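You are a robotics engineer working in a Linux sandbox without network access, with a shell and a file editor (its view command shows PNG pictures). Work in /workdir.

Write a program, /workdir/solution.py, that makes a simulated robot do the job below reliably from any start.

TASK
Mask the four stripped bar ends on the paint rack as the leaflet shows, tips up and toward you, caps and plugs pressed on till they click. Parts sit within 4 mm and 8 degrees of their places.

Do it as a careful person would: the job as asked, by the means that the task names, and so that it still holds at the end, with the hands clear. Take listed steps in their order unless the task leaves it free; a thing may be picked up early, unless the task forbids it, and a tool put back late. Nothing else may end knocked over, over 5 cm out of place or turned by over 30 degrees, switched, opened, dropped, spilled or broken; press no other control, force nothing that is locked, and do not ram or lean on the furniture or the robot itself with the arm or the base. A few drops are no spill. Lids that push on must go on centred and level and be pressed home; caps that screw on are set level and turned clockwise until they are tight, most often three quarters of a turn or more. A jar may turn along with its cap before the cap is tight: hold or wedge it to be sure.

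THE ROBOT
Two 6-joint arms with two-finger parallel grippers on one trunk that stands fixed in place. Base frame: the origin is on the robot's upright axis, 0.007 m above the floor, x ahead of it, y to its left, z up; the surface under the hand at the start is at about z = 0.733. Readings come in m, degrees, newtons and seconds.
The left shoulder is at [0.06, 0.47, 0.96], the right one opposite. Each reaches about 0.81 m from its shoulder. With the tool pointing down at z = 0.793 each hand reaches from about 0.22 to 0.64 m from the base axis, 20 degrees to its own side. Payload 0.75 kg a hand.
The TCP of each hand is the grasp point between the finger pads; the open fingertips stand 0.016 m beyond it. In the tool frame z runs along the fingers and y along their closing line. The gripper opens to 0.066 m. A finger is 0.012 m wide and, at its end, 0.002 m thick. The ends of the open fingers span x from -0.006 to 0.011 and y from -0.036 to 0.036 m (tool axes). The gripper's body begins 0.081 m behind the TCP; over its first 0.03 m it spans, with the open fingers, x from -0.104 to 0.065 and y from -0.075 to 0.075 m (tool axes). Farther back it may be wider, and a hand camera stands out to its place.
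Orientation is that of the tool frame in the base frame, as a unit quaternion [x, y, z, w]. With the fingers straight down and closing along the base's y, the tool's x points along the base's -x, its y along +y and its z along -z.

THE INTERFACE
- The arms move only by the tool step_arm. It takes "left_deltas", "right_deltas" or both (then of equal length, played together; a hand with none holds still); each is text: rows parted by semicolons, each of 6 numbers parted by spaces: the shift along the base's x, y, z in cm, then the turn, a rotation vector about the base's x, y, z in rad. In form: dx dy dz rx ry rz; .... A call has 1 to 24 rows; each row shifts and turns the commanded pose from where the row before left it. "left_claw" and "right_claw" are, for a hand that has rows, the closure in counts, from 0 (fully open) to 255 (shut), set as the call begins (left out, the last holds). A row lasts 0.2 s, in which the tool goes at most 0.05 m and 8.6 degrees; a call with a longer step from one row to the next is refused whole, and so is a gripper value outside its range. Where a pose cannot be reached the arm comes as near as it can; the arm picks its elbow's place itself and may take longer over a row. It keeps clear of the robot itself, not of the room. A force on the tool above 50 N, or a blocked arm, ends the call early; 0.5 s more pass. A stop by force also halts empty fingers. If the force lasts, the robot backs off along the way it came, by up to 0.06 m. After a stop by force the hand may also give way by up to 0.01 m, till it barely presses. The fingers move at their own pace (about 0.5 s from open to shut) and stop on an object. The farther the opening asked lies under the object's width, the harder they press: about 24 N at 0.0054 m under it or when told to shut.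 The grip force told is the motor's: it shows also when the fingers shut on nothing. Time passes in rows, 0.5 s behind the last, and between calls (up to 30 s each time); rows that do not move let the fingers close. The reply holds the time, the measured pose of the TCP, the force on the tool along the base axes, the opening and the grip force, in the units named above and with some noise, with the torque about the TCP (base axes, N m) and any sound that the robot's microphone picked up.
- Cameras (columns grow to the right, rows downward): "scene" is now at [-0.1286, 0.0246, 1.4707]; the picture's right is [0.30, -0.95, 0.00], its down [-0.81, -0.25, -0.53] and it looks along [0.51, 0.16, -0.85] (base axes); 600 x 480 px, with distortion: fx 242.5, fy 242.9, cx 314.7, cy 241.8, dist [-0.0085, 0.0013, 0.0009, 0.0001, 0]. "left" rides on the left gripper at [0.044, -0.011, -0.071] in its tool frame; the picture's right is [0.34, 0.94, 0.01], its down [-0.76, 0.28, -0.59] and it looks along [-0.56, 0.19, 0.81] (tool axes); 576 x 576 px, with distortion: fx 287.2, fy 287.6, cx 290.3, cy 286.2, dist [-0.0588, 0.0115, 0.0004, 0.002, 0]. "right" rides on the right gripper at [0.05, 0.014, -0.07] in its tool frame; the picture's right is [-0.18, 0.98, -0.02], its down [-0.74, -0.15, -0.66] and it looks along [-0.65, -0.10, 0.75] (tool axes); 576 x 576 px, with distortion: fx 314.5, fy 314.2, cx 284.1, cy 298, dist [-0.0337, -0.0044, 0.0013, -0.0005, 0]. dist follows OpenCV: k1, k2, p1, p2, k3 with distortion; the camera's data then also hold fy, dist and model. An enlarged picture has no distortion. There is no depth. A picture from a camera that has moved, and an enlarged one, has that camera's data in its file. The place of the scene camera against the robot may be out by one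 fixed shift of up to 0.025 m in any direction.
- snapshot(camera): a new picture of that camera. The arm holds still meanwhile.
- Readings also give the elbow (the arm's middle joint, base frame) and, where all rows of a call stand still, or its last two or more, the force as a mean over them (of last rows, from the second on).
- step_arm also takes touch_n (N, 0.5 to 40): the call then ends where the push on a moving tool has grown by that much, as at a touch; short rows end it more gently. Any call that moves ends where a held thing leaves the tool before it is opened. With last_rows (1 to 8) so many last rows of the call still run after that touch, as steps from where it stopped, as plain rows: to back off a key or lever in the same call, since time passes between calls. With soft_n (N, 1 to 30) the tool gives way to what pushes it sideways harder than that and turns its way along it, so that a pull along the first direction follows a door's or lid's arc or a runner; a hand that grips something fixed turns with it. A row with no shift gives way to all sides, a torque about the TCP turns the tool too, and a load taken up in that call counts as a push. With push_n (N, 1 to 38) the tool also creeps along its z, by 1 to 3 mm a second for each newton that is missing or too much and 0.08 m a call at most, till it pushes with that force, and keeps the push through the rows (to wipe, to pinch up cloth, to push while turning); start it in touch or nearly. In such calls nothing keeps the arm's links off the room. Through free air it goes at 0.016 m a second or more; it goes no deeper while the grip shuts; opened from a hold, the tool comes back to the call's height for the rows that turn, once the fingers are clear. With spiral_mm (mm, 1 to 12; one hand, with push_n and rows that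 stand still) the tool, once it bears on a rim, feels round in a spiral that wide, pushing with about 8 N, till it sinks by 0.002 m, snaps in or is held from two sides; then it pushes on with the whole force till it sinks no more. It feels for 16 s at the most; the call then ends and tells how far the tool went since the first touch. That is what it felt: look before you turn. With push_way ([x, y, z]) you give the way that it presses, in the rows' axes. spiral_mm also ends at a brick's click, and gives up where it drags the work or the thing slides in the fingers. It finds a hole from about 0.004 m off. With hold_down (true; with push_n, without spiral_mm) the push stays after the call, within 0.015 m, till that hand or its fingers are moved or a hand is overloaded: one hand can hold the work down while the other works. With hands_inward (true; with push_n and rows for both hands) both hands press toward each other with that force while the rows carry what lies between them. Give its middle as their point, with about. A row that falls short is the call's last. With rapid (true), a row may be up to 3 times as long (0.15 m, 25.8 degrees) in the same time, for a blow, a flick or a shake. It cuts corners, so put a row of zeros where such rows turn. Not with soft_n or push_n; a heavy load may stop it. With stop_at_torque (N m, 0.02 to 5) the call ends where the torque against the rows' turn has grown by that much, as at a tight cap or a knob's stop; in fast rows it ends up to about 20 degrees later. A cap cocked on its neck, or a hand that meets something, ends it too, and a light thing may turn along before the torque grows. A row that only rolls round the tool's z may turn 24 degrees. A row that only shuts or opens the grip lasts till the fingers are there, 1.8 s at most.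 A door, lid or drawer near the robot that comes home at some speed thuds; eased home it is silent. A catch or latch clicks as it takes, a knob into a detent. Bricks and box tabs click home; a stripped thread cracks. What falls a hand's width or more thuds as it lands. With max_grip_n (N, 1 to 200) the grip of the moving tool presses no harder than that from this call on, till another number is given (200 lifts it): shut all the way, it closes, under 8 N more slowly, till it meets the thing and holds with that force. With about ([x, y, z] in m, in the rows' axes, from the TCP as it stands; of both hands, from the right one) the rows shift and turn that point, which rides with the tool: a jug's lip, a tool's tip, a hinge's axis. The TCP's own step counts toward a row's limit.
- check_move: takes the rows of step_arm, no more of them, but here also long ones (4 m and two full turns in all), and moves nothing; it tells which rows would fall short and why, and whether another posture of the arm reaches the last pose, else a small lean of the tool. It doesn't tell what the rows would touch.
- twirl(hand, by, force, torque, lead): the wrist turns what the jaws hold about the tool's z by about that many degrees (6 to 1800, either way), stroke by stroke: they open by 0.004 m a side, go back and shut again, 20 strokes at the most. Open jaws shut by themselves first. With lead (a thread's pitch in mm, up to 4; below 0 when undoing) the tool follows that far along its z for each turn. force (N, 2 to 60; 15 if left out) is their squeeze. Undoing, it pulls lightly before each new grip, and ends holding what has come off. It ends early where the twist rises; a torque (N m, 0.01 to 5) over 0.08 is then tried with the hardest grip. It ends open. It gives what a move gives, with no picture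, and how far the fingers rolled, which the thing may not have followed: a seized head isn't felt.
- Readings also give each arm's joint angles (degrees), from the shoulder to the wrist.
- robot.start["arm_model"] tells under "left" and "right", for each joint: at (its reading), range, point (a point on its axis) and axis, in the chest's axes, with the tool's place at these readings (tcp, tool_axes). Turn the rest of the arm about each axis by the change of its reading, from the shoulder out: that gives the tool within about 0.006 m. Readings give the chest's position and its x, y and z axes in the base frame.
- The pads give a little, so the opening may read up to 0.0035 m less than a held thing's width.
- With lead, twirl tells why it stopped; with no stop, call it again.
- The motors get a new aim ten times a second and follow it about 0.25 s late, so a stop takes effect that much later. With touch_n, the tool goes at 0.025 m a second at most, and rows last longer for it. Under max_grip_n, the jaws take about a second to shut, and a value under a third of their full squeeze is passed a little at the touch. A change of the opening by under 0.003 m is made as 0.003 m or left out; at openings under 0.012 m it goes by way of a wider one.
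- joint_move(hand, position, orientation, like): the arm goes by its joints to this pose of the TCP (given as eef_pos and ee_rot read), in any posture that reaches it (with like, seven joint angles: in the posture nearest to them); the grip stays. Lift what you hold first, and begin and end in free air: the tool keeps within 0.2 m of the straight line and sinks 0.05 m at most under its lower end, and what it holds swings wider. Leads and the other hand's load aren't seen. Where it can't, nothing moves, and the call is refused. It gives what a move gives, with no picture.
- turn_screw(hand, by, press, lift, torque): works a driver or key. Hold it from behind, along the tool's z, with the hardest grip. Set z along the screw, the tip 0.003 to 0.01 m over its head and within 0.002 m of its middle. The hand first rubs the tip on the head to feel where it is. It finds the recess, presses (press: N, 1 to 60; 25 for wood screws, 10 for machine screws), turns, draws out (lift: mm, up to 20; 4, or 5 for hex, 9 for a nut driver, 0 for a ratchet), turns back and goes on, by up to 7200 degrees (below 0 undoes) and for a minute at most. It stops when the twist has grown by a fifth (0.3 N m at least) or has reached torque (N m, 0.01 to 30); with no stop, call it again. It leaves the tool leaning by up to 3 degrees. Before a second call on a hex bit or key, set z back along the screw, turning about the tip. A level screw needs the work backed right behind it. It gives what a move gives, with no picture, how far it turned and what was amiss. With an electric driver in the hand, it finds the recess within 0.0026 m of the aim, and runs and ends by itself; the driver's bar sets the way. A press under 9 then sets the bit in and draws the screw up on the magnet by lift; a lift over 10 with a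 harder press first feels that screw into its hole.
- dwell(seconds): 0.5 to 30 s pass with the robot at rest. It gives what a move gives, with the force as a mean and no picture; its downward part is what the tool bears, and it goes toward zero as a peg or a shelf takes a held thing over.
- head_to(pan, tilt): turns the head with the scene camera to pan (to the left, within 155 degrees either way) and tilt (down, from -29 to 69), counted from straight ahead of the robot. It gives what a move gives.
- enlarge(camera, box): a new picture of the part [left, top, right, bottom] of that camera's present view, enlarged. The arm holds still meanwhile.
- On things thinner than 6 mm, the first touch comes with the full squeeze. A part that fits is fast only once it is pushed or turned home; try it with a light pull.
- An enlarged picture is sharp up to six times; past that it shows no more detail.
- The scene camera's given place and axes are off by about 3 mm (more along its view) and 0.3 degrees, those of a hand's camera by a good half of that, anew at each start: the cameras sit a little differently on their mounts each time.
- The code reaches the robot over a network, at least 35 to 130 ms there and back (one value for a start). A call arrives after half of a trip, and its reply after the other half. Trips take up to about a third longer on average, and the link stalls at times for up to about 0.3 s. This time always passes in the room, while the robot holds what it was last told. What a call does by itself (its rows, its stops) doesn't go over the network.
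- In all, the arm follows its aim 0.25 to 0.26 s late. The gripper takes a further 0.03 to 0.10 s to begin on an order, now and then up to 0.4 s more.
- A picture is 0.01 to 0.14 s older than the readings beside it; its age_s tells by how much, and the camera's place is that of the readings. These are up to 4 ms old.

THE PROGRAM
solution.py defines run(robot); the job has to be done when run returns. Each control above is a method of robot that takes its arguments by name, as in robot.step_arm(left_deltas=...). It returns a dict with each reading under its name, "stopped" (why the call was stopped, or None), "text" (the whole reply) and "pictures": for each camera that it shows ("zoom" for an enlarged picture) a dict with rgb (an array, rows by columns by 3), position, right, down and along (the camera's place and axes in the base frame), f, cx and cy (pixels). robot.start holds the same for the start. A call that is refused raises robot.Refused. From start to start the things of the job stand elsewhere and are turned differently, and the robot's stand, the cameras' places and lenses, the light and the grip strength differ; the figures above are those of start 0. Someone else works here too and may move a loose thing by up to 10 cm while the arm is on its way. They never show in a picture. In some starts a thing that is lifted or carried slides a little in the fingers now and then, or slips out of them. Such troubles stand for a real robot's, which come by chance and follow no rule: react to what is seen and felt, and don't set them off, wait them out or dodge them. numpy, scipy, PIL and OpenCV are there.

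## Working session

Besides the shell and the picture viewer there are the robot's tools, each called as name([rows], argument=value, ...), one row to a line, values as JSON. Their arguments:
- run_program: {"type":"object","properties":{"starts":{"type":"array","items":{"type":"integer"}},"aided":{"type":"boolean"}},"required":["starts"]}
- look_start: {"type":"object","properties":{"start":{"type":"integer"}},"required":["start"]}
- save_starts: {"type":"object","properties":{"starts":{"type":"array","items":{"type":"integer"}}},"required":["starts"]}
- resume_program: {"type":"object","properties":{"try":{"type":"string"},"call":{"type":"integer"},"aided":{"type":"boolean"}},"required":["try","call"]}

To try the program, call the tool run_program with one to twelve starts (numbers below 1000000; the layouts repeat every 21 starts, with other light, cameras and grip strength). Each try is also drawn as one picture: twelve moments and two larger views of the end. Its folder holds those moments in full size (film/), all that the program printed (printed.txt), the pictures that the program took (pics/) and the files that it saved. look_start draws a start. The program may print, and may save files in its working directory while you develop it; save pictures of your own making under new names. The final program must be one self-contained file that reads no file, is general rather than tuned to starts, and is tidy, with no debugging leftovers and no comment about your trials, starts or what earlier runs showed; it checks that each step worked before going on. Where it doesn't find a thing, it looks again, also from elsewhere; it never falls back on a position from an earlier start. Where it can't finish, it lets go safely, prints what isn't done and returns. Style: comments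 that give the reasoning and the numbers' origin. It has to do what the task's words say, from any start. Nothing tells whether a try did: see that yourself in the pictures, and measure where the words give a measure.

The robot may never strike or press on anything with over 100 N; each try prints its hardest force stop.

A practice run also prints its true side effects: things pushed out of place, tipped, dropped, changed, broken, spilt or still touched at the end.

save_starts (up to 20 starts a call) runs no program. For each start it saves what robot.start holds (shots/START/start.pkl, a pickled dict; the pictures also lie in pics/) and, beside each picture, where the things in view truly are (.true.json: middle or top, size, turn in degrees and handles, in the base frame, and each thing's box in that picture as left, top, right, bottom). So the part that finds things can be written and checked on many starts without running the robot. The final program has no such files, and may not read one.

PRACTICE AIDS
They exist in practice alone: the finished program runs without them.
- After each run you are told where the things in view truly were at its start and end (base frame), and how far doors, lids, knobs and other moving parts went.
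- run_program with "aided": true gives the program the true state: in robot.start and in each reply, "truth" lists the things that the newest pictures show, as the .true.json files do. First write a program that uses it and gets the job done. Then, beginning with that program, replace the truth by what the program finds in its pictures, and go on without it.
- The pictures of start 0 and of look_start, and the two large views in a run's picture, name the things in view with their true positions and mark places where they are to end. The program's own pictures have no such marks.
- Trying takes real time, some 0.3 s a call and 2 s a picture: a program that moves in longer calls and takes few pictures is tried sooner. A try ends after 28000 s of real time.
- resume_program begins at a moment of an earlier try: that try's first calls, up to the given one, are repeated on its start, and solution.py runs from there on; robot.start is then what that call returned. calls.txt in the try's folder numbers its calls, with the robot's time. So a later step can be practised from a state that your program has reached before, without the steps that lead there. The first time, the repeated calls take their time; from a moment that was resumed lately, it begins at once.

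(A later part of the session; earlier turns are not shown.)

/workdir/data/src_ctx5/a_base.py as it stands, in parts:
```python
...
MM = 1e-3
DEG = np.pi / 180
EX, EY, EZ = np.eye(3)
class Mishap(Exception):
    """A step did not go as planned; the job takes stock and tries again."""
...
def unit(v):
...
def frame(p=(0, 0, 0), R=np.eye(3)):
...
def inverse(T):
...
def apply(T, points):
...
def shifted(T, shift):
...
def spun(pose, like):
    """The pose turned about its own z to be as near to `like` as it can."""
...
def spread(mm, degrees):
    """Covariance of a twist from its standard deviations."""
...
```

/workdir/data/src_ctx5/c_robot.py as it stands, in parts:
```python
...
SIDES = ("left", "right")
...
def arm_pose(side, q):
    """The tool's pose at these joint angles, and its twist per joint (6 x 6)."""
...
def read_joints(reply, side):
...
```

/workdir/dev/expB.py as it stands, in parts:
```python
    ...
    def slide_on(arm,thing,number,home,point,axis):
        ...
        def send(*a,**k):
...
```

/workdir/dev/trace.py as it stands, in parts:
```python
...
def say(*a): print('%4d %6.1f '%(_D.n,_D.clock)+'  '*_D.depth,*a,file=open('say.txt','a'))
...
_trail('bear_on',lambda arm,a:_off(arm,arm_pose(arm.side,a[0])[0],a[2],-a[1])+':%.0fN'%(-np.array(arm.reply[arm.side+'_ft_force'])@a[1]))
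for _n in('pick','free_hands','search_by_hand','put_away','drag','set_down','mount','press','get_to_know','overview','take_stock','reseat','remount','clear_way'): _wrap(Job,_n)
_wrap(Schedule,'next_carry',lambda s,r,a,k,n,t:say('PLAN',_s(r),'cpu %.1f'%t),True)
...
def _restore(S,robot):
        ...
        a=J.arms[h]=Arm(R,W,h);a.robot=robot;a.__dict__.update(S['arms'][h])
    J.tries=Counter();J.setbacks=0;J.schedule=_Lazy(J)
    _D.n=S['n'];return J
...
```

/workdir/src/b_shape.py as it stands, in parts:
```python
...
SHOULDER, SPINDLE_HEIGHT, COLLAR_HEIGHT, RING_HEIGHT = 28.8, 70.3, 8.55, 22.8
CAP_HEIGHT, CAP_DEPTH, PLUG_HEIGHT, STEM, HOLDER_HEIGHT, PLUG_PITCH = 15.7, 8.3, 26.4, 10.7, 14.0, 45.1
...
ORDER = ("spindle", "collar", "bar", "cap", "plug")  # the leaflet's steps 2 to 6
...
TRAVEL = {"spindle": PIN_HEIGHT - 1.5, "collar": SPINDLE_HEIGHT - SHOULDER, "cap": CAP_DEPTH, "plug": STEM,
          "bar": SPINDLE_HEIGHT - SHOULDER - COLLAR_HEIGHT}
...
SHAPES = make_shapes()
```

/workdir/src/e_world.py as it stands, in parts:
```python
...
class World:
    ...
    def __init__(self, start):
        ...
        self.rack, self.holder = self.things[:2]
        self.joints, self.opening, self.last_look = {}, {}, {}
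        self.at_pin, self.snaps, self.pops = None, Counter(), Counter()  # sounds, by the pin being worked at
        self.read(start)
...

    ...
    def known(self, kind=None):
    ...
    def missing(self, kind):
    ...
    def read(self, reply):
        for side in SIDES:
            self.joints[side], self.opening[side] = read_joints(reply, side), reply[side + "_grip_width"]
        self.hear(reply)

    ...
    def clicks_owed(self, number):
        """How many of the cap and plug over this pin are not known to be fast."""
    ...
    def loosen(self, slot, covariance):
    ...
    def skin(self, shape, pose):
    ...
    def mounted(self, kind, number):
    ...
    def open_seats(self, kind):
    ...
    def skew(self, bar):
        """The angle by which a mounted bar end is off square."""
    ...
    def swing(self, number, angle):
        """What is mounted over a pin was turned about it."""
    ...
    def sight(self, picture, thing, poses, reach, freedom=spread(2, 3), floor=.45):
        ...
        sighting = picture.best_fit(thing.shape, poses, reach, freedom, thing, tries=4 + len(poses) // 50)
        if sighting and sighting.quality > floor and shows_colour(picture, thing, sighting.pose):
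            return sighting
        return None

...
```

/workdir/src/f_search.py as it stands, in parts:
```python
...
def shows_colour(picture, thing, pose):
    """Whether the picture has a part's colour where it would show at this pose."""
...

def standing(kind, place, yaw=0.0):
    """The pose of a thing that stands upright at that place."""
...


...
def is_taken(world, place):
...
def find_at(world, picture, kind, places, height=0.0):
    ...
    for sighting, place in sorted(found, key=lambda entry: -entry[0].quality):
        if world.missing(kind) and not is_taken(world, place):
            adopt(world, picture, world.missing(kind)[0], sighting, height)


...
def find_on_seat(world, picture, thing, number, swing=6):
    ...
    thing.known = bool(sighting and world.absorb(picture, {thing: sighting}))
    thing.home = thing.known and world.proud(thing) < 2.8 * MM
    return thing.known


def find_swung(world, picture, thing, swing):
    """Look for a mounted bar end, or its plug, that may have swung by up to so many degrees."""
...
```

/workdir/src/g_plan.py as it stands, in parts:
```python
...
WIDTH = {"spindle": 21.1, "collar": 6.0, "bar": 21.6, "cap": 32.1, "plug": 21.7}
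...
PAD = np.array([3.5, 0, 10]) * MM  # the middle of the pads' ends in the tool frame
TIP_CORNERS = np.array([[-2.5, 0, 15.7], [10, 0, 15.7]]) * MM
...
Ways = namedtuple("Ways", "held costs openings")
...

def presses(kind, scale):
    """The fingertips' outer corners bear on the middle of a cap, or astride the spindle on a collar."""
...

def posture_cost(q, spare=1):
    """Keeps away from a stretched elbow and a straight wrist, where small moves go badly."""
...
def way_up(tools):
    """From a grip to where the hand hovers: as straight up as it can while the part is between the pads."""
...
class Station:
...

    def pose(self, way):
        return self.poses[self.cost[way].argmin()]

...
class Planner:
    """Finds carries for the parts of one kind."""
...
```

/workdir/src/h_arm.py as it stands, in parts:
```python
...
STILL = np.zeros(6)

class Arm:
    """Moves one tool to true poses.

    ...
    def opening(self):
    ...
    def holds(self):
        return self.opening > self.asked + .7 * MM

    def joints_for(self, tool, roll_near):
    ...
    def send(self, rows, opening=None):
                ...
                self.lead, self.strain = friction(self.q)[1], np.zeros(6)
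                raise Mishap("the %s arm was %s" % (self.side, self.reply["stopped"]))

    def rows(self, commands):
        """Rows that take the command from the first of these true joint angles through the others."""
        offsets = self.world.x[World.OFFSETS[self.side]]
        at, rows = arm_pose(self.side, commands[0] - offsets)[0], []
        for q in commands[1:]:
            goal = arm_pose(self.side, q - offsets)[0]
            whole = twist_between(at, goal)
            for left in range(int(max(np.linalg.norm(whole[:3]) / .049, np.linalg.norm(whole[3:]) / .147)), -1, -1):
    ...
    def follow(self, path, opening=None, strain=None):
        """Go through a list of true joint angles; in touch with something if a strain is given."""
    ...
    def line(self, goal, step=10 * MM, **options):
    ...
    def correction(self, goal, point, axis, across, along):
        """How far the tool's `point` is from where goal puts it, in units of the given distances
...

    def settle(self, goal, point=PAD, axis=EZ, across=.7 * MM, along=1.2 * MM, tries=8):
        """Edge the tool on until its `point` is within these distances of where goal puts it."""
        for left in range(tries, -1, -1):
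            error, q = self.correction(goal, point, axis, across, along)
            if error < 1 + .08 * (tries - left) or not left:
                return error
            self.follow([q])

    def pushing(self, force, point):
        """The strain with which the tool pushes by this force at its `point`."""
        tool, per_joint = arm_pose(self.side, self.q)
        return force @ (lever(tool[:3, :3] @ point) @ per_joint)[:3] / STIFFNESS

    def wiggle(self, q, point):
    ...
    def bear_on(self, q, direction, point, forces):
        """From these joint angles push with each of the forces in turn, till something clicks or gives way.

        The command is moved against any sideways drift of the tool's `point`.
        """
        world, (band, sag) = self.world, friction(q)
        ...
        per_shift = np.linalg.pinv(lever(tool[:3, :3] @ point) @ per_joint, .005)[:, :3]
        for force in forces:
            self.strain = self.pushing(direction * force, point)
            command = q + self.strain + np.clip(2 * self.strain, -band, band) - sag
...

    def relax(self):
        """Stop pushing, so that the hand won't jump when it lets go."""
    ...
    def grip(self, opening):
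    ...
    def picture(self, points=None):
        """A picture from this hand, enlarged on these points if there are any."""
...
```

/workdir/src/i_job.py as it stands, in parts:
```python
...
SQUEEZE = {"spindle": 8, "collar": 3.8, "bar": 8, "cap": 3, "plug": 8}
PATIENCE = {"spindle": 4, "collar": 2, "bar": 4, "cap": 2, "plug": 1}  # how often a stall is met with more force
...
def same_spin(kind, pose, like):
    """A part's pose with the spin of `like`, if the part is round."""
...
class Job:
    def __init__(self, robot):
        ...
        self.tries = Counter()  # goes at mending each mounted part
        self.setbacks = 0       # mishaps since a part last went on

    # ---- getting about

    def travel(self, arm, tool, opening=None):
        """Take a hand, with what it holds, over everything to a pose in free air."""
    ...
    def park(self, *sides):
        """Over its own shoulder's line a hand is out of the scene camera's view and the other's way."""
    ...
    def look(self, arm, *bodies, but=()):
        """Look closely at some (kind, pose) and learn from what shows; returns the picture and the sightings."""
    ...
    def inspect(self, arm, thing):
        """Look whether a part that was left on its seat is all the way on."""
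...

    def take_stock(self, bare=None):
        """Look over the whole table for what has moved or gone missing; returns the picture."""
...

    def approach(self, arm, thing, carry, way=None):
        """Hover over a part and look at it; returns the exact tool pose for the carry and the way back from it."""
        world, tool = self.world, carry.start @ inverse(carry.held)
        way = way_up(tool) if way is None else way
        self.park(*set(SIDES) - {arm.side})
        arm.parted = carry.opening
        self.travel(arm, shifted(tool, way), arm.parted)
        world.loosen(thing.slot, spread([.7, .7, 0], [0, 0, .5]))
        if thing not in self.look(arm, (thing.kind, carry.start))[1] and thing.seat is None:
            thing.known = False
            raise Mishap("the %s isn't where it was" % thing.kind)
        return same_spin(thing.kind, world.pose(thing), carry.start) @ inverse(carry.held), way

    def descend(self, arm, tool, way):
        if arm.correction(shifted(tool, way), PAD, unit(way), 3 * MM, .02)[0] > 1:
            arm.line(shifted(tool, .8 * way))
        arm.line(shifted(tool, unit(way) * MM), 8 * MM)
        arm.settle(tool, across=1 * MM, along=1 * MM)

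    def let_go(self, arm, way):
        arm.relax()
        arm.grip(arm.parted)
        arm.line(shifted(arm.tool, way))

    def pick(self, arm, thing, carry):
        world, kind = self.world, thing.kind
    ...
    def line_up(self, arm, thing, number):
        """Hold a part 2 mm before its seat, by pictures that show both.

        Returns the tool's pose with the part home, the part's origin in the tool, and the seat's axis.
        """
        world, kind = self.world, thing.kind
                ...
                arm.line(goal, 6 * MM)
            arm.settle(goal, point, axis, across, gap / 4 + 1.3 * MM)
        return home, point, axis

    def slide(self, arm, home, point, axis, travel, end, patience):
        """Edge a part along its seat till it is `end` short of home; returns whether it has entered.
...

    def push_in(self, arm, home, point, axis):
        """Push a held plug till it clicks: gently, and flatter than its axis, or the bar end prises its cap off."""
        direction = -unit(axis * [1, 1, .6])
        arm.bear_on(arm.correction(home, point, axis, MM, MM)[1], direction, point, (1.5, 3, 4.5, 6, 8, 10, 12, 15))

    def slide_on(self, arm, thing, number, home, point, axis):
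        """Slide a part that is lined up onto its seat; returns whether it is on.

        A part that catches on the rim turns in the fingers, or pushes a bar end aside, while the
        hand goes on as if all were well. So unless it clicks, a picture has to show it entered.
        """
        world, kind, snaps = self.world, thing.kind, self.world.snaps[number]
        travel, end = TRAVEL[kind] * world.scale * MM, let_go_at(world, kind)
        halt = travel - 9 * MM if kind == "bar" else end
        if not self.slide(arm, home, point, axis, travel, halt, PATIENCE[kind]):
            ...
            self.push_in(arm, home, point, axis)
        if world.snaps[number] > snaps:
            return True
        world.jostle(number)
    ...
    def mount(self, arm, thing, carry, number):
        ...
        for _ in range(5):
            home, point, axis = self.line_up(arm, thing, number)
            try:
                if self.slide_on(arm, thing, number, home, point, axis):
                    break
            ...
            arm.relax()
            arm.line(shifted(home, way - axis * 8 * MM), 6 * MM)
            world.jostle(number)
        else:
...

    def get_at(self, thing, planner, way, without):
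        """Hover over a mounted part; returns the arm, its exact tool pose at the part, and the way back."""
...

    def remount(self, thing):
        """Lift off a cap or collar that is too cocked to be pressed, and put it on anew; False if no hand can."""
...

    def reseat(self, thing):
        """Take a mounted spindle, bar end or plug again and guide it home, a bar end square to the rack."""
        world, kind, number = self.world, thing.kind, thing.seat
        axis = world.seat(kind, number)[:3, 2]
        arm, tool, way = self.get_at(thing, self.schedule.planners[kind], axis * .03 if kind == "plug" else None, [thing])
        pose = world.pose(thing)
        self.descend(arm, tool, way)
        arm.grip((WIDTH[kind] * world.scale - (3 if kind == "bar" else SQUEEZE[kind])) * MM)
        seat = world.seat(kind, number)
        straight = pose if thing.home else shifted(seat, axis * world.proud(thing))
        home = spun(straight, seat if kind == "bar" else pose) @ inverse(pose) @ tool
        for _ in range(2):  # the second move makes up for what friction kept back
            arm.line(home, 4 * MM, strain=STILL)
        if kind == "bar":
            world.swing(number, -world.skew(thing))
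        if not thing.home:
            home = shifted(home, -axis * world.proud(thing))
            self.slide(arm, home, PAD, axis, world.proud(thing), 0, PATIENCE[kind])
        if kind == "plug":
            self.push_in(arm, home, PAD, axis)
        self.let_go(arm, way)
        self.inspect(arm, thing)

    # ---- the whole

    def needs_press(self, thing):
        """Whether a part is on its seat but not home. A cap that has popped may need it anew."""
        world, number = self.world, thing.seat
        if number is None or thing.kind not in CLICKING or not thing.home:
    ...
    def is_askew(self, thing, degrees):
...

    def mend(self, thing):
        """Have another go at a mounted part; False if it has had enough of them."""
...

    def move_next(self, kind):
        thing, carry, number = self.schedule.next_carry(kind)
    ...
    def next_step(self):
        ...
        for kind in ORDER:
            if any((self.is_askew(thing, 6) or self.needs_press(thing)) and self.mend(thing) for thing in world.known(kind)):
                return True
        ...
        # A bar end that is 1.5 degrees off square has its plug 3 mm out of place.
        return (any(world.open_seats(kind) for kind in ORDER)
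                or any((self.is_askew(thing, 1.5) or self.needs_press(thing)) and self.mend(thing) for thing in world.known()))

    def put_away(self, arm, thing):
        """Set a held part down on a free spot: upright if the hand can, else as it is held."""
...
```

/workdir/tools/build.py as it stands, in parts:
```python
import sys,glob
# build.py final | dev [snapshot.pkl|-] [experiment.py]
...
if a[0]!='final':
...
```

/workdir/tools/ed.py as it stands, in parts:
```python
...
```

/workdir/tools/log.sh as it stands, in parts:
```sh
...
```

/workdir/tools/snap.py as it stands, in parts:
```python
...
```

```bash
cd /workdir && export OMP_NUM_THREADS=1; python - <<'EOF'
import re,glob,numpy as np,collections
E=[];S=[];F=collections.defaultdict(list);H=[]
for d in sorted(glob.glob('runs/02[01]_*')):
    L=open(d+'/say.txt').read().split('\n');kind=None
    for i,l in enumerate(L):
        w=l.split()
        if len(w)<4: continue
        if w[2] in('pick',): kind=w[4][:-1];first=True
        if w[2]=='settle':
            v=np.array(re.findall(r'\[([^\]]*)\]',l)[0].split(),float);S.append((np.linalg.norm(v),d[5:],w[0]))
            if L[i-1].split()[2]=='line':
                v=np.array(re.findall(r'\[([^\]]*)\]',L[i-1])[1].split(),float);E.append((round(np.linalg.norm(v),1),d[5:],w[0]))
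        if w[2]=='grip' and kind and first:
            first=False;a,f=w[-1].split('/');F[kind].append((float(f),round(float(a)-float(w[3]),1)))
        if w[2]=='inspect' and w[3].startswith('collar') and w[7]=='False': H.append((d[9:],w[0],w[3],w[5],re.findall(r'\[([^\]]*)\]',L[i-1])[-1] if 0 else L[i-1].split()[6]))
print(sorted(E)[::-1][:12]);print([(round(a,1),b,c) for a,b,c in sorted(S)[::-1][:12]])
for k,v in F.items(): v=np.array(v);print(k,np.percentile(v,[0,5,50,100],axis=0).T)
print(H)
EOF
```

```text
[(np.float64(10.6), '021_start10', '259'), (np.float64(8.3), '020_start4', '342'), (np.float64(8.2), '021_start14', '450'), (np.float64(8.2), '020_start5', '519'), (np.float64(6.2), '021_start9', '617'), (np.float64(6.0), '021_start17', '390'), (np.float64(5.8), '021_start13', '47'), (np.float64(5.6), '021_start9', '783'), (np.float64(5.4), '021_start16', '138'), (np.float64(5.4), '020_start7', '454'), (np.float64(5.1), '021_start14', '71'), (np.float64(5.1), '021_start14', '541')]
[(np.float64(5.4), '021_start10', '694'), (np.float64(3.8), '021_start17', '204'), (np.float64(3.7), '020_start5', '319'), (np.float64(3.2), '021_start15', '156'), (np.float64(3.1), '020_start4', '235'), (np.float64(3.1), '021_start11', '416'), (np.float64(3.0), '021_start13', '176'), (np.float64(2.8), '020_start2', '239'), (np.float64(2.8), '021_start17', '683'), (np.float64(2.8), '021_start11', '253'), (np.float64(2.7), '020_start7', '197'), (np.float64(2.7), '021_start11', '70')]
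spindle [[19.5   20.395 30.45  33.6  ]
 [ 6.5    6.6    6.8    7.1  ]]
collar [[ 0.1   8.28 13.3  22.4 ]
 [-0.2   1.69  2.6   4.  ]]
bar [[11.9  19.86 30.7  33.2 ]
 [ 2.3   6.5   6.8   6.9 ]]
cap [[ 4.2    4.79   7.65  11.9  ]
 [ 1.     1.045  1.4    2.1  ]]
plug [[ 0.   19.66 29.6  33.2 ]
 [ 0.8   5.6   5.8   6.2 ]]
[('start2', '192', 'collar2', '30.8', '[-1.'), ('start4', '245', 'collar3', '33.1', '['), ('start5', '167', 'collar1', '36.1', '[-0.7'), ('start5', '198', 'collar3', '31.8', '[-0.1'), ('start5', '229', 'collar2', '31.1', '['), ('start7', '173', 'collar1', '33.7', '[-1.4'), ('start7', '252', 'collar0', '33.9', '['), ('start10', '206', 'collar2', '33.5', '#15/83'), ('start10', '280', 'collar3', '34.4', '#25/83'), ('start13', '198', 'collar1', '37.2', '#74/84'), ('start13', '229', 'collar1', '32.9', '#19/84'), ('start14', '229', 'collar1', '34.4', '#38/83'), ('start14', '267', 'collar2', '35.4', '#38/83'), ('start15', '213', 'collar1', '31.4', '#33/83'), ('start15', '226', 'collar1', '32.0', '#33/83'), ('start15', '239', 'collar1', '32.2', '#17/83'), ('start15', '252', 'collar1', '32.6', '#25/83'), ('start15', '264', 'collar1', '31.5', '#11/83'), ('start17', '193', 'collar1', '35.9', '#51/83'), ('start17', '245', 'collar1', '36.0', '#40/83'), ('start17', '257', 'collar1', '36.1', '#49/83'), ('start17', '269', 'collar1', '36.0', '#49/83'), ('start17', '281', 'collar1', '35.3', '#16/83'), ('start17', '293', 'collar1', '35.5', '#32/83'), ('start9', '200', 'collar0', '34.7', '#22/83'), ('start9', '211', 'collar0', '34.3', '#15/83'), ('start9', '222', 'collar0', '34.3', '#23/83'), ('start9', '235', 'collar0', '33.5', '#15/83'), ('start9', '246', 'collar0', '33.1', '#38/83')]
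```

```bash
cd /workdir && export OMP_NUM_THREADS=1; tools/log.sh 021_start10 245 260 150; grep -h "stopped\|MISHAP" runs/021_start1[01]/say.txt | cut -c1-200; tools/log.sh 021_start10 680 700 150
```

```text
 245 404.5 see left spindle2:79/1 spindle3:78/0 wob [0.3 -0.2 0.1] [-0. -0. -0.]
 245 404.5 sight collar1 q 0.78 #1/83 [-0.1 -0. 0.8] [1. 0.1 -137.2]
 245 404.5 inspect collar1 proud 0.8 home True owed 0 skew []
 245 404.5 PLAN (collar3,carry(left 2.2 pitch 48 from [0.397 -0.042 0.743] to [0.609 0.002 0.828]),2) cpu 0.2
 245 404.5 pick left collar3 carry(left 2.2 pitch 48 from [0.397 -0.042 0.743] to [0.609 0.002 0.828])
 246 409.6 travel left [0.411 -0.041 0.809] [-2.8 3.2 -4.3] [0.5 0.8 -0.3] q [-43. 55. 64. -57. 54. 97.] cpu 0.1
 247 409.6 see left bar1:74/3 collar3:72/0 wob [1. -0.1 -1.] [0.1 -0.1 0.]
 248 411.3 line [0.411 -0.0407 0.7999] [3.1 -1.1 3.7] [-0.5 -0.4 0.2] F [-9.7 10. 4.4] w 16.1/0.0
 249 413.8 line [0.4109 -0.0407 0.7649] [0.6 -2. 1.4] [-0.6 -0.4 -0.1] F [-12.3 12.1 7.1] w 16.1/0.0
 252 417.4 settle 3 [-0.2 0.5 -0.5] [0. -0.1 0.] q [-43. 60. 63. -60. 51. 102.]
 253 419.2 grip 2.1 F [-3.9 4.1 4.] w 5.3/13.7
 254 421.6 line [0.4103 -0.0405 0.8089] [0.7 -0.2 -0.1] [-0.3 -0. 0.] F [9.3 -9. -8.] w 3.8/7.8
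 255 421.6 see left bar1:73/3 wob [0.9 -0.2 -1.] [0.1 -0.1 0.]
 255 421.6 sight collar3 q 0.69 #22/45 [1. -0.1 -3.1] [0.3 -0.5 -0.]
 255 421.6 held collar3 [14.1 -12.9 20.3] [-0.3 -0.5 0.3] w 3.8
 255 421.6 mount left collar3 carry(left 2.2 pitch 48 from [0.397 -0.042 0.743] to [0.609 0.002 0.828]) 2
 256 427.0 travel left [0.61 0.016 0.911] [1.8 -1.8 10.5] [-0.3 -0.6 -0.1] q [-42. 52. 46. 16. 36. -23.] cpu 0.1
 257 427.0 see left spindle0:87/1 spindle2:83/1 collar0:82/2 spindle1:89/0 wob [-0.2 -0.3 -0.1] [-0. -0. -0.]
 257 427.0 sight collar3 q 0.75 #38/45 [0.9 0. -0.4] [0.2 -0.2 -0.]
 257 427.0 held collar3 [14. -12.8 20.8] [-0.5 -0.8 0.4] w 3.8
 258 430.9 line [0.61 0.0166 0.8611] [-3.2 0.2 -10.1] [0.8 0.5 0.] F [1.9 -1.3 4.7] w 3.8/8.1
 259 432.1 settle 1 [-0.5 1. 0.4] [0. 0.1 0.1] q [-42. 55. 51. 19. 29. -27.]
 260 432.1 see left spindle2:78/1 collar2:77/1 spindle0:83/1 wob [0.4 -0.1 -0.1] [0. -0.1 -0.]
 260 432.1 sight collar3 q 0.70 #21/45 [0.8 -0.1 0.2] [-1.1 -4.8 -0.]
 260 432.1 held collar3 [13.3 -12.9 21.1] [0.1 -4.2 0.] w 3.8
 716 1150.9    !! stopped in row 2 (left hand): the force on the tool passed its limit at 50 N (the readings are from after the stop); the commanded pose is now the measured one ['stopped in row 2 (le
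 733 1170.8    !! stopped in row 2 (left hand): the force on the tool passed its limit at 50 N (the readings are from after the stop); the commanded pose is now the measured one ['stopped in row 2 (le
 186  300.1    !! stopped in row 6 (right hand): the held thing left the tool; the commanded pose is now the measured one ['stopped in row 6 (right hand): the held thing left the tool; the commanded p
 186  300.1    MISHAP the right arm was stopped in row 6 (right hand): the held thing left the tool; the commanded pose is now the measured one
 689 1040.3    !! stopped in row 3 (right hand): the force on the tool passed its limit at 50 N (the readings are from after the stop); the commanded pose is now the measured one ['stopped in row 3 (r
 689 1040.3    MISHAP the right arm was stopped in row 3 (right hand): the force on the tool passed its limit at 50 N (the readings are from after the stop); the commanded pose is now the measured one
 887 1340.2    !! stopped in row 3 (right hand): the force on the tool passed its limit at 50 N (the readings are from after the stop); the commanded pose is now the measured one ['stopped in row 3 (r
 887 1340.2    MISHAP the right arm was stopped in row 3 (right hand): the force on the tool passed its limit at 50 N (the readings are from after the stop); the commanded pose is now the measured one
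 680 1095.7 see left holder3:99/1 wob [-0.1 -0.5 0.8] [-0. 0. 0.]
 680 1095.7 sight plug2 q 0.64 #22/45 [1. -0. -1.] [-0.7 0.1 -0.]
 680 1095.7 held plug2 [5.6 -0.1 31.2] [0.2 0.1 -0.] w 19.2
 680 1095.7 mount left plug2 carry(left 1.2 pitch 8 from [0.545 0.217 0.747] to [0.504 0.001 0.825]) 2
 682 1104.0 travel left [0.456 0.001 0.861] [-2.6 1.1 -1.8] [0.1 0.4 -0.2] q [-61. 46. 68. 48. 53. 88.] cpu 0.1
 683 1104.0 see left bar2:67/1 wob [0.1 0.2 -0.1] [0. -0. 0.]
 683 1104.0 sight plug2 q 0.74 #38/45 [0.5 0.1 -0.7] [-0.5 -0.1 0.]
 683 1104.0 held plug2 [5.4 -0.1 31.6] [0.5 -0. -0.1] w 19.2
 683 1104.0 sight bar0 q 0.87 #5/10 [-0.5 0.4 1.5] [0.6 0.7 -0.1]
 684 1106.3 line [0.464 0.0013 0.8552] [0.9 -1.9 1.1] [-0.4 -0.2 0.2] F [-2.3 1.5 4.2] w 19.9/25.4
 685 1107.6 settle 1 [0.8 -0.8 0.7] [-0.1 -0.1 0.2] q [-60. 47. 66. 49. 52. 89.]
 686 1107.6 see left bar2:70/1 wob [0.2 0.1 -0.] [0. 0. 0.1]
 686 1107.6 sight plug2 q 0.88 #7/45 [-0.4 0. 0.4] [0.2 0.2 -0.]
 686 1107.6 held plug2 [5.7 -0. 31.3] [0.4 0.2 -0.1] w 19.9
 686 1107.6 sight bar0 q 0.87 #5/10 [0.4 0.3 0.5] [0.3 0. -0.1]
 694 1117.8 settle 8 [-1.1 3.1 -4.3] [0.6 0.3 0.2] q [-60. 48. 66. 48. 52. 89.]
 696 1121.1 !! None ['heard: pop']
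 697 1122.5 !! None ['heard: snap']
 697 1122.5 slide 10.0/3.2 2.6/6.0* 0.3/2.0*
 699 1124.9 grip 31.4 F [-4.2 5. 1.9] w 30.8/0.1
 700 1127.0 line [0.4566 0.0018 0.8632] [0.7 -1. 0.3] [0.1 0.1 0.] F [11.2 -18.2 -5.2] w 30.8/0.0
```

```bash
cd /workdir && export OMP_NUM_THREADS=1; python tools/calls.py 021_start10 684 698 | cut -c1-200; tools/log.sh 021_start10 700 740 130 | grep -v "see\|sight\|line\|travel\|settle"
```

```text
684 l 1106.3 [469.5   5.3 856.1] F [-2.3, 1.5, 4.2] T [0.23, 0.18, 0.32] w 19.9/25.4  
685 l 1107.6 [469.3   6.4 855.7] F [2.0, -4.5, 1.6] T [-0.29, -0.05, -0.2] w 19.9/26.0  
686 enlarge left 
687 l 1109.2 [472.6   8.5 852.3] F [0.8, -3.6, 4.9] T [0.32, -0.02, 0.2] w 19.9/25.3  
688 l 1110.4 [471.9   9.5 849.9] F [3.1, -4.4, 3.3] T [0.3, 0.11, 0.27] w 19.9/26.4  
689 l 1111.6 [471.4   8.9 848.6] F [2.5, -4.9, 3.4] T [0.28, 0.19, 0.28] w 19.9/26.6  
690 l 1112.8 [471.3   9.8 848.2] F [-7.0, 13.3, 1.0] T [-0.3, 0.02, -0.19] w 19.9/25.6  
691 l 1114.1 [474.4   6.  855. ] F [-9.8, 17.3, 1.7] T [-0.2, -0.1, -0.3] w 19.9/25.9  
692 l 1115.3 [472.9   8.2 848.8] F [0.6, -2.7, 4.1] T [-0.02, 0.02, 0.05] w 19.9/26.2  
693 l 1116.5 [472.4  10.4 846.8] F [2.6, -0.6, 3.4] T [-0.28, 0.09, -0.16] w 19.9/26.0  
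694 l 1117.8 [471.9  10.5 846.9] F [-8.7, 14.6, 0.5] T [-0.29, -0.13, -0.29] w 19.9/26.2  
695 l 1119.1 [473.6   6.2 847.8] F [-3.9, -0.2, 2.2] T [0.32, -0.02, 0.24] w 19.9/26.1  
696 l 1121.1 [481.8  13.5 846.6] F [-6.2, 8.6, 1.1] T [-0.32, 0.05, -0.13] w 19.9/26.0 pop 
697 l 1122.5 [483.9   8.3 845.2] F [-12.9, 17.5, 3.3] T [-0.25, -0.08, -0.17] w 19.9/26.0 snap 
698 l 1123.7 [483.5   8.  845.3] F [-3.2, 5.1, 3.1] T [0.09, 0.1, 0.09] w 19.9/26.1  
 701 1127.0 inspect plug2 proud 0.9 home True owed 1 skew [-1.0]
 701 1127.0 press cap0
 706 1140.4 slide 1.8/0.5
 716 1150.9 !! stopped in row 2 (left hand): the force on the tool passed its limit at 50 N (the readings are from after the stop)
 716 1150.9 bear_on 0.9/1.8:7N 0.6/0.9:10N 0.5/1.2:13N 0.5/3.2:17N 0.4/5.5:21N 0.2/5.4:25N 0.1/5.6:26N -0.1/4.3:29N -0.1/3.7:33N 1
 718 1153.0 inspect cap0 proud -0.3 home True owed 1 skew [-1.5]
 718 1153.0 press cap0
 722 1159.4 slide 1.5/2.2
 733 1170.8 !! stopped in row 2 (left hand): the force on the tool passed its limit at 50 N (the readings are from after the stop)
 733 1170.8 bear_on 0.2/0.6:6N -0.1/0.7:11N -0.2/1.6:14N -0.5/3.2:16N -0.3/4.7:19N -0.4/4.9:23N -0.6/4.9:26N -0.8/3.6:30N -0.9/3.4
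 735 1172.8 inspect cap0 proud 0.2 home True owed 1 skew [-1.8]
 735 1172.8 reseat plug2
```

```bash
cd /workdir && export OMP_NUM_THREADS=1; cp -r src tmp/src_021; cat > tmp/e1.py <<'EOF'
exec(open('tools/ed.py').read())
# ---- arm
sub('h','''class Arm:
    """Moves one tool''','''def past_straight_wrist(path):
    """The robot finds its joints from the poses, which near a straight wrist leave both rolls open.

    So the wrist is taken through there in one row of 8 degrees, with the other joints at rest.
    """
    path = path[:1] + [q for q in path[1:-1] if abs(q[4]) > 4 * DEG] + path[-1:]
    safe = path[:1]
    for a, b in zip(path, path[1:]):
        if a[4] * b[4] < 0:
            straight = a + (b - a) * a[4] / (a[4] - b[4])
            safe += [straight + np.eye(6)[4] * np.sign(q[4]) * 4 * DEG for q in (a, b)]
        safe.append(b)
    return safe


class Arm:
    """Moves one tool''')
sub('h','''        at, rows = arm_pose(self.side, commands[0] - offsets)[0], []
        for q in commands[1:]:
            goal = arm_pose(self.side, q - offsets)[0]
''','''        at, *goals = (arm_pose(self.side, q)[0] for q in past_straight_wrist([q - offsets for q in commands]))
        rows = []
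        for goal in goals:
''')
sub('h','''                raise Mishap("the %s arm was %s" % (self.side, self.reply["stopped"]))
''','''                raise Mishap("the %s arm was %s" % (self.side, self.reply["stopped"]))
            if "out of reach" in self.reply["text"]:
                self.lead, self.strain = np.zeros(6), np.zeros(6)
                raise Mishap("the %s arm fell short of its path" % self.side)
''')
sub('h','''        return self.opening > self.asked + .7 * MM
''','''        return self.opening > self.asked + .5 * MM and self.world.squeeze[self.side] > 1.5
''')
sub('e','''        self.joints, self.opening, self.last_look = {}, {}, {}
''','''        self.joints, self.opening, self.squeeze, self.last_look = {}, {}, {}, {}
''')
sub('e','''            self.joints[side], self.opening[side] = read_joints(reply, side), reply[side + "_grip_width"]
''','''            self.joints[side] = read_joints(reply, side)
            self.opening[side], self.squeeze[side] = reply[side + "_grip_width"], reply[side + "_gripper_force"]
''')
between('h','''    def settle(self''','''    def pushing(''','''    def settle(self, goal, point=PAD, axis=EZ, across=.7 * MM, along=1.2 * MM, tries=8):
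        """Edge the tool on until its `point` is within these distances of where goal puts it.

        Returns whether it came near that. A hand that stays 7 mm off is caught, and isn't driven on.
        """
        for done in range(tries + 1):
            error, q = self.correction(goal, point, axis, across, along)
            caught = done > 0 and np.linalg.norm(apply(goal, point) - apply(self.tool, point)) > 7 * MM
            if error < 1 + .08 * done or caught or done == tries:
                return error < 3 and not caught
            self.follow([q])

''')
sub('h','''        The command is moved against any sideways drift of the tool's `point`.
''','''        The command is moved against any sideways drift of the tool's `point`. Returns the last force.
''')
between('h','''        for force in forces:
''','''    def relax(''','''        with suppress(Mishap):  # the robot's own limit may end the push
            for force in forces:
                self.strain = self.pushing(direction * force, point)
                command = q + self.strain + np.clip(2 * self.strain, -band, band) - sag
                self.send(self.rows([self.q + self.lead - sag, command]) + [STILL])
                self.lead = command + sag - self.q
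                drift = apply(arm_pose(self.side, self.q)[0], point) - apply(tool, point)
                if world.snaps[world.at_pin] > snaps or np.linalg.norm(drift) > 9 * MM:
                    break
                q = q - .6 * per_shift @ (drift - direction * (drift @ direction))
            self.relax()
        return force

''')
EOF
python tmp/e1.py; python - <<'EOF'
import pickle,glob,numpy as np
# gripper force while carrying light parts, and with nothing held
lo=[]
for d in sorted(glob.glob('/workdir/runs/02[01]_*')):
    L=pickle.load(open(d+'/log.pkl','rb'));ask={'left':66,'right':66}
    for i,(n,k,r) in enumerate(L):
        if n!='step_arm': continue
        for h in ask:
            if h+'_claw' in k: ask[h]=66*(1-k[h+'_claw']/255)
            w=r[h+'_grip_width']*1000;f=r[h+'_gripper_force']
            if (w>ask[h]+.5)!=(f>1.5): lo.append((d[14:],i+1,round(ask[h],1),round(w,1),f))
print(len(lo));
import collections
print([x for x in lo if x[4]>1.5][::8][:30]);print([x for x in lo if x[4]<=1.5 and x[4]>.5][:30])
EOF
```

```text
1317
[('021_start13', 879, 19.2, 19.3, 32.6)]
[('020_start7', 439, 6.2, 7.0, 0.7), ('021_start11', 528, 5.7, 6.4, 0.7), ('021_start17', 202, 16.0, 16.6, 1.2), ('021_start17', 219, 16.0, 16.6, 1.5)]
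```

```bash
cd /workdir && export OMP_NUM_THREADS=1; cat > tmp/e2.py <<'EOF'
exec(open('tools/ed.py').read())
sub('h','self.world.squeeze[self.side] > 1.5','self.world.squeeze[self.side] > 2')
# ---- presses
between('g','def presses(kind, scale):','def posture_cost(','''# For pressing, in mm: the height of the top, and the radius at which the fingertips bear on it.
PRESSED_TOP = {"cap": (CAP_HEIGHT, 0), "collar": (COLLAR_HEIGHT, 14.2)}


def presses(kind, scale):
    """The fingertips' outer corners bear on the middle of a cap, or on two points of a collar's rim."""
    height, radius = np.array(PRESSED_TOP[kind]) * scale * MM
    pitches, angles = np.array(list(product(range(16, 57, 8), np.arange(15, 166, 15) * DEG if radius else [0]))).T
    held = [inverse(frame([radius * np.cos(angle), 0, height] - R @ TIP_CORNERS[1], R))
            for R, angle in zip(map(tool_turn, pitches), angles)]
    return Ways(np.array(held), (pitches / 35) ** 2, np.maximum(2 * radius * np.sin(angles) - 2 * MM, 6 * MM))


''')
sub('g','''    def pose(self, way):
        return self.poses''','''    def favour(self, middle, uphill):
        """Make the ways cheaper the higher they have a fingertip on a sloping top: by 3 for each mm."""
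        along = (self.tools[..., :3, :3] @ TIP_CORNERS[1] + self.tools[..., :3, 3] - middle) @ uphill
        self.cost -= (along + abs(self.tools[..., :3, 1] @ uphill) * self.openings[:, None] / 2) * 3 / MM

    def pose(self, way):
        return self.poses''')
# ---- duplicates
sub('f','''def standing(kind, place''','''def is_double(picture, kind, pose):
    """Whether what shows at this pose is mostly a known part of the same kind."""
    behind = 3 * apply(pose, SHAPES[kind].skin[::7])
    return any(isinstance(owner, Thing) and owner.kind == kind and hides(behind).mean() > .55
               for owner, _, _, hides in picture.covers)


def standing(kind, place''')
sub('f','''        if world.missing(kind) and not is_taken(world, place):
''','''        if world.missing(kind) and not is_taken(world, place) and not is_double(picture, kind, sighting.pose):
''')
sub('e','''        if sighting and sighting.quality > floor and shows_colour(picture, thing, sighting.pose):
            return sighting
''','''        if (sighting and sighting.quality > floor and shows_colour(picture, thing, sighting.pose)
                and (thing.known or not is_double(picture, thing.kind, sighting.pose))):
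            return sighting
''')
sub('f','''    thing.home = thing.known and world.proud(thing) < 2.8 * MM
''','''    # A bar end's height shows less well than the others', and its cap will press it home.
    thing.home = thing.known and world.proud(thing) < (4.5 if kind == "bar" else 2.8) * MM
    for other in world.known():
        if thing.home and kind in ("bar", "cap") and other.kind in ("collar", "bar") and other.seat == number:
            other.home = True
''')
# ---- job
sub('i','''        self.setbacks = 0       # mishaps since a part last went on
''','''        self.setbacks = 0       # mishaps since a part last went on
        self.snap_force = {}    # what each cap has clicked at
''')
sub('i','''    def take_stock(self''','''    def look_at_swing(self, arm, thing):
        """See how far a mounted bar end, or its plug, has swung round."""
        world = self.world
        swinging = [world.mounted(kind, thing.seat) for kind in ("bar", "plug")]
        if not find_swung(world, self.look(arm, (thing.kind, world.pose(thing)), but=swinging)[0], thing, 20):
            raise Mishap("a mounted %s doesn't show where it was" % thing.kind)

    def take_stock(self''')
between('i','''    def approach(self''','''    def let_go(self''','''    def approach(self, arm, thing, carry, way=None):
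        """Hover over a part and look at it; returns the exact tool pose for the carry and the way back from it."""
        world, tool = self.world, carry.start @ inverse(carry.held)
        way = way_up(tool) if way is None else way
        self.park(*set(SIDES) - {arm.side})
        arm.parted = carry.opening
        self.travel(arm, shifted(tool, way), arm.parted)
        if thing.seat is not None and thing.kind in ("bar", "plug"):
            self.look_at_swing(arm, thing)
        else:
            world.loosen(thing.slot, spread([.7, .7, 0], [0, 0, .5]))
            if thing not in self.look(arm, (thing.kind, carry.start))[1] and thing.seat is None:
                thing.known = False
                raise Mishap("the %s isn't where it was" % thing.kind)
        return same_spin(thing.kind, world.pose(thing), carry.start) @ inverse(carry.held), way

    def descend(self, arm, tool, way):
        if arm.correction(shifted(tool, way), PAD, unit(way), 3 * MM, .02)[0] > 1:
            arm.line(shifted(tool, .8 * way))
        arm.line(shifted(tool, unit(way) * MM), 8 * MM)
        if not arm.settle(tool, across=1 * MM, along=1 * MM):
            arm.back_off(shifted(tool, way))
            raise Mishap("the fingers met something on their way down")

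''')
sub('h','''    def pushing(self''','''    def back_off(self, goal):
        """Draw back from something in the way. The first move may do little more than take the load off."""
        for _ in range(2):
            self.line(goal, 6 * MM)

    def pushing(self''')
sub('i','''        Returns the tool's pose with the part home, the part's origin in the tool, and the seat's axis.
''','''        Returns whether it got there, the tool's pose with the part home, the part's origin in the
        tool, and the seat's axis.
''')
sub('i','''            arm.settle(goal, point, axis, across, gap / 4 + 1.3 * MM)
        return home, point, axis
''','''            there = arm.settle(goal, point, axis, across, gap / 4 + 1.3 * MM)
        return there, home, point, axis
''')
between('i','''    def push_in(self''','''    def slide_on(self''','''    def push_in(self, arm, home, point, axis):
        """Push a held plug that has entered its tube on till it clicks.

        A push along its axis would bear the tip down, and the bar end's ring would prise the cap off.
        So the tip is raised by 3.5 mm, to the middle of its play, and pushed nearly level.
        """
        world, home = self.world, shifted(home, EZ * 3.5 * MM)
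        snaps = world.snaps[world.at_pin]
        self.slide(arm, home, point, axis, TRAVEL["plug"] * world.scale * MM, MM, 0)
        if world.snaps[world.at_pin] == snaps:
            arm.bear_on(arm.correction(home, point, axis, MM, MM)[1], -unit(axis * [1, 1, .4]), point,
                        (1.5, 3, 4.5, 6, 8, 10, 12, 15, 18))

''')
between('i','''        halt = travel - 9 * MM if kind''','''        if world.snaps[number] > snaps:
            return True''','''        halt = {"bar": travel - 9 * MM, "plug": travel - 4 * MM}.get(kind, end)
        if not self.slide(arm, home, point, axis, travel, halt, PATIENCE[kind]):
            return False
        if kind == "plug" and world.snaps[number] == snaps:
            self.push_in(arm, home, point, axis)
''')
sub('i','''            home, point, axis = self.line_up(arm, thing, number)
            try:
                if self.slide_on(arm''','''            there, home, point, axis = self.line_up(arm, thing, number)
            try:
                if there and self.slide_on(arm''')
sub('i','''            arm.line(shifted(home, way - axis * 8 * MM), 6 * MM)
''','''            arm.back_off(shifted(home, way - axis * 8 * MM))
''')
between('i','''    def get_at(self''','''    def remount(self''','''    def get_at(self, thing, carry, way=None):
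        """Hover over a mounted part; returns the arm, its exact tool pose at the part, and the way back."""
        if not carry.side:
            raise Mishap("no hand can get at a mounted %s" % thing.kind)
        arm, self.world.at_pin = self.arms[carry.side], thing.seat
        return arm, *self.approach(arm, thing, carry, way)

    def take_hold(self, thing, squeeze, way=None):
        """Close the fingers on a mounted part, to so many mm under its width; returns what get_at does."""
        planner, room = self.schedule.planners[thing.kind], self.schedule.room([thing])
        arm, tool, way = self.get_at(thing, planner.carry(planner.stations(room, self.world.pose(thing), way)), way)
        self.descend(arm, tool, way)
        arm.grip((WIDTH[thing.kind] * self.world.scale - squeeze) * MM)
        return arm, tool, way

    def press(self, thing):
        """Press a cap or collar down with the fingertips. A grip would squash it.

        A collar that hangs is cocked, and only jams harder under an even push. It drops once its
        high side is brought down.
        """
        world, kind, number, tip = self.world, thing.kind, thing.seat, TIP_CORNERS[1]
        first, last, uphill = press_stroke(world, thing)
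        planner, axis = Planner(world, kind, presses(kind, world.scale)), first[:3, 2]
        stations = planner.stations(self.schedule.room([thing]), shifted(last, axis * 2 * MM), axis * .03)
        for station in stations:
            station.favour(last[:3, 3], uphill)
        carry = planner.carry(stations)
        arm, _, way = self.get_at(thing, carry, axis * .03)
        tool, goal = (spun(pose, carry.start) @ inverse(carry.held) for pose in press_stroke(world, thing)[:2])
        arm.line(shifted(tool, axis * 4 * MM), 8 * MM)
        if arm.settle(shifted(tool, axis * 2.5 * MM), tip, axis, (1.5 if kind == "cap" else .8) * MM, 2 * MM):
            stroke = tool[:3, 3] - goal[:3, 3]
            self.slide(arm, goal, tip, unit(stroke), np.linalg.norm(stroke), 0, 3 if kind == "collar" else 0)
            if kind == "cap" and world.clicks_owed(number) > 0:
                self.snap_on(arm, thing, goal, axis)
        arm.relax()
        arm.line(shifted(goal, way))
        self.inspect(arm, thing)

    def snap_on(self, arm, cap, goal, axis):
        """Bear on a cap till it clicks. One that has clicked before won't need much more than it did then."""
        tip, snaps = TIP_CORNERS[1], self.world.snaps[cap.seat]
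        forces = range(3, min(self.snap_force.get(cap, 27), 27) + 7, 3)
        force = arm.bear_on(arm.correction(goal, tip, axis, MM, MM)[1], -axis, tip, forces)
        if self.world.snaps[cap.seat] > snaps:
            self.snap_force[cap] = max(force, self.snap_force.get(cap, 12))

''')
between('i','''    def reseat(self''','''    # ---- the whole''','''    def reseat(self, thing):
        """Take a mounted spindle, bar end or plug again and guide it home."""
        world, kind, number = self.world, thing.kind, thing.seat
        axis = world.seat(kind, number)[:3, 2]
        arm, tool, way = self.take_hold(thing, 3 if kind == "bar" else SQUEEZE[kind], axis * .03 if kind == "plug" else None)
        pose, proud = world.pose(thing), max(world.proud(thing), 0)
        home = spun(world.seat(kind, number), pose) @ inverse(pose) @ tool
        arm.line(shifted(home, axis * proud), 4 * MM, strain=STILL)
        if kind == "plug":
            self.push_in(arm, home, PAD, axis)
        else:
            self.slide(arm, home, apply(inverse(tool), pose[:3, 3]), axis, proud, 0, PATIENCE[kind])
        self.let_go(arm, way)
        self.inspect(arm, thing)

    def square(self, bar):
        """Turn a mounted bar end square to the rack, between fingers that are too loose to lever it."""
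        world = self.world
        arm, tool, way = self.take_hold(bar, -.5)
        pose = world.pose(bar)
        world.swing(bar.seat, -world.skew(bar))
        goal = world.pose(bar) @ inverse(pose) @ tool
        arm.line(goal, 4 * MM)
        arm.settle(goal, PAD, world.pose(bar)[:3, 1], 2.5 * MM, .4 * MM, tries=4)
        self.let_go(arm, way)
        self.look_at_swing(arm, bar)

''')
between('i','''    def mend(self''','''    def move_next(self''','''    def mend(self, thing, degrees):
        """Have another go at a mounted part that isn't home, or off square by over so many degrees.

        Returns False if it needs none, or has had enough of them.
        """
        world, turns = self.world, self.tries[thing, "turns"]
        if self.needs_press(thing) and self.tries[thing] < 8:
            self.tries.update([thing, (thing, world.pops[thing.seat])])
            limit = 10 if thing.kind == "cap" else 15 if self.tries[thing] == 5 else 40
            if thing.kind not in PRESSED_TOP:
                self.reseat(thing)
            elif not (world.pose(thing)[2, 2] < np.cos(limit * DEG) and self.remount(thing)):
                self.press(thing)
        elif self.is_askew(thing, max(degrees, 1.5 + .6 * turns)) and turns < 8:
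            self.tries[thing, "turns"] += 1
            self.square(thing)
        else:
            return False
        return True

''')
sub('i','''any((self.is_askew(thing, 6) or self.needs_press(thing)) and self.mend(thing) for thing in world.known(kind))''','''any(self.mend(thing, 6) for thing in world.known(kind))''')
between('i','''        return (any(world.open_seats(kind) for kind in ORDER)''','''    def put_away(''','''        return any(world.open_seats(kind) for kind in ORDER) or any(self.mend(thing, 1.5) for thing in world.known())

''')
sub('g','''def posture_cost(''','''def press_stroke(world, thing):
    """The level poses that stand for a mounted cap or collar at the start and end of a press, and its top's slope.

    The first has its rim at the high side's place. The last is centred, and lower than the part's middle.
    """
    height, radius = np.array(PRESSED_TOP[thing.kind]) * world.scale * MM
    seat = world.seat(thing.kind, thing.seat)
    local = inverse(seat) @ world.pose(thing)
    top, uphill = apply(local, EZ * height), -local[:3, 2] * [1, 1, 0]
    first = top + radius * (unit(EZ - local[:3, 2] * local[2, 2]) - unit(uphill)) - EZ * height
    last = EZ * (top[2] - height - 3 * MM) if radius else np.r_[first[:2], min(first[2] - MM, 0)]
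    return seat @ frame(first), seat @ frame(last), seat[:3, :3] @ uphill


def posture_cost(''')
EOF
python tmp/e2.py; sed -i "s/'reseat','remount','clear_way'/'reseat','remount','square'/; s/J.tries=Counter();/J.tries=Counter();J.snap_force={};W.squeeze={};/" dev/trace.py; python tools/build.py dev; (timeout 500 python tools/mock.py 3) 2>&1 | tail -5
```

```text
2628 lines
Setback: the fingers missed the collar
Setback: the fingers missed the collar
All four bar ends are masked.
mock 3 calls 614 89s mounted 20 snapped 8 skew [-0.6, -1.2, -1.3, -0.9] hits [('cap1', 507), ('holder3', 521), ('holder3', 544), ('holder3', 566), ('holder3', 589)]
```

```bash
cd /workdir && export OMP_NUM_THREADS=1; grep -n -B7 -m1 "MISHAP" runs/mock3/say.txt | cut -c1-190; tools/log.sh mock3 495 510 170
```

```text
156- 128  180.8    travel right [ 0.418 -0.218  0.817] [ 0.1  0.1 -0. ] [ 0.   0.  -0.1] q [ 39.  23. 110. -15.  34.  44.] cpu 0.0
157- 129  180.8    see right collar2:88/0  wob [ 0. -0.  0.] [-0. -0.  0.]
158- 130  183.3    line [ 0.4182 -0.2179  0.7727] [ 0.3 -0.4  0.1] [ 0.  -0.  -0.1] F [0 0 0] w 15.8/0.0
159- 131  184.4    settle 1 [ 0.1 -0.1  0. ] [0.1 0.  0. ] q [ 39.  29. 111. -18.  28.  48.]
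160- 132  185.3    grip 1.9 F [0 0 0] w 8.2/10.0
161- 133  186.2    grip 15.7 F [0 0 0] w 15.8/0.0
162- 134  188.5    line [ 0.4183 -0.2181  0.8168] [-0.2 -0.1 -0.1] [-0.  0. -0.] F [0 0 0] w 15.8/0.0
163: 134  188.5    MISHAP the fingers missed the collar
 495 696.3 grip 40.6 F [0 0 0] w 40.6/0.0
 496 698.2 line [0.5907 -0.1492 0.8754] [0.2 -0.1 0.2] [-0. -0.1 0.] F [0 0 0] w 40.6/0.0
 497 698.2 see right bar2:92/2 spindle3:99/0 collar1:96/1 bar0:95/3 collar3:95/0 wob [0.2 -0. 0.1] [0. 0. 0.]
 497 698.2 sight cap1 q 0.91 #2/72 [-0.3 0.1 0.] [-1.2 -0.1 137.9]
 497 698.2 inspect cap1 proud 0.7 home True owed 1 skew [0.0]
 497 698.2 press cap1
 498 699.7 travel right [0.594 -0.147 0.891] [-0.1 0.2 -0.2] [-0.1 0. 0.1] q [31. 44. 58. -1. 54. 3.] cpu 0.0
 499 699.7 see right spindle3:99/0 cap1:89/0 cap3:92/1 bar2:92/0 collar1:97/0 bar0:85/2 collar3:94/1 wob [0.2 0. 0.1] [0. 0. 0.]
 500 701.8 line [0.5937 -0.1473 0.8637] [-0.2 0.2 -0.3] [-0. 0. 0.] F [0 0 0] w 6.0/0.0
 500 701.8 settle 0 [-0.2 0.2 1.2] [-0. 0. 0.] q [31. 45. 61. -1. 50. 3.]
 502 704.0 slide 1.2/0.2 -0.1/0.2
 507 708.7 bear_on -0.1/0.3:0N -1.0/0.6:0N -2.4/1.2:0N -5.0/2.4:0N -5.0/2.4:0N
 508 710.8 line [0.5939 -0.1472 0.8887] [-0. 0.2 -0.1] [-0.1 0.1 -0.] F [0 0 0] w 6.0/0.0
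 509 710.8 see right bar0:87/2 cap3:94/0 bar2:92/0 spindle3:99/0 collar1:97/0 collar3:94/1 wob [0.2 0. 0.1] [0. 0. 0.]
 509 710.8 sight cap1 q 0.89 #1/72 [-0.2 -0.1 -0.2] [0.1 -0. 0.]
 509 710.8 inspect cap1 proud 0.7 home True owed 0 skew [-0.4]
 509 710.8 take_stock
 509 710.8 overview
 510 715.7 travel right [0.3 -0.45 1.06] [-0.2 0.2 -0.1] [-0. -0. 0.] q [5. -22. 112. -0. 90. 5.] cpu 0.0
```

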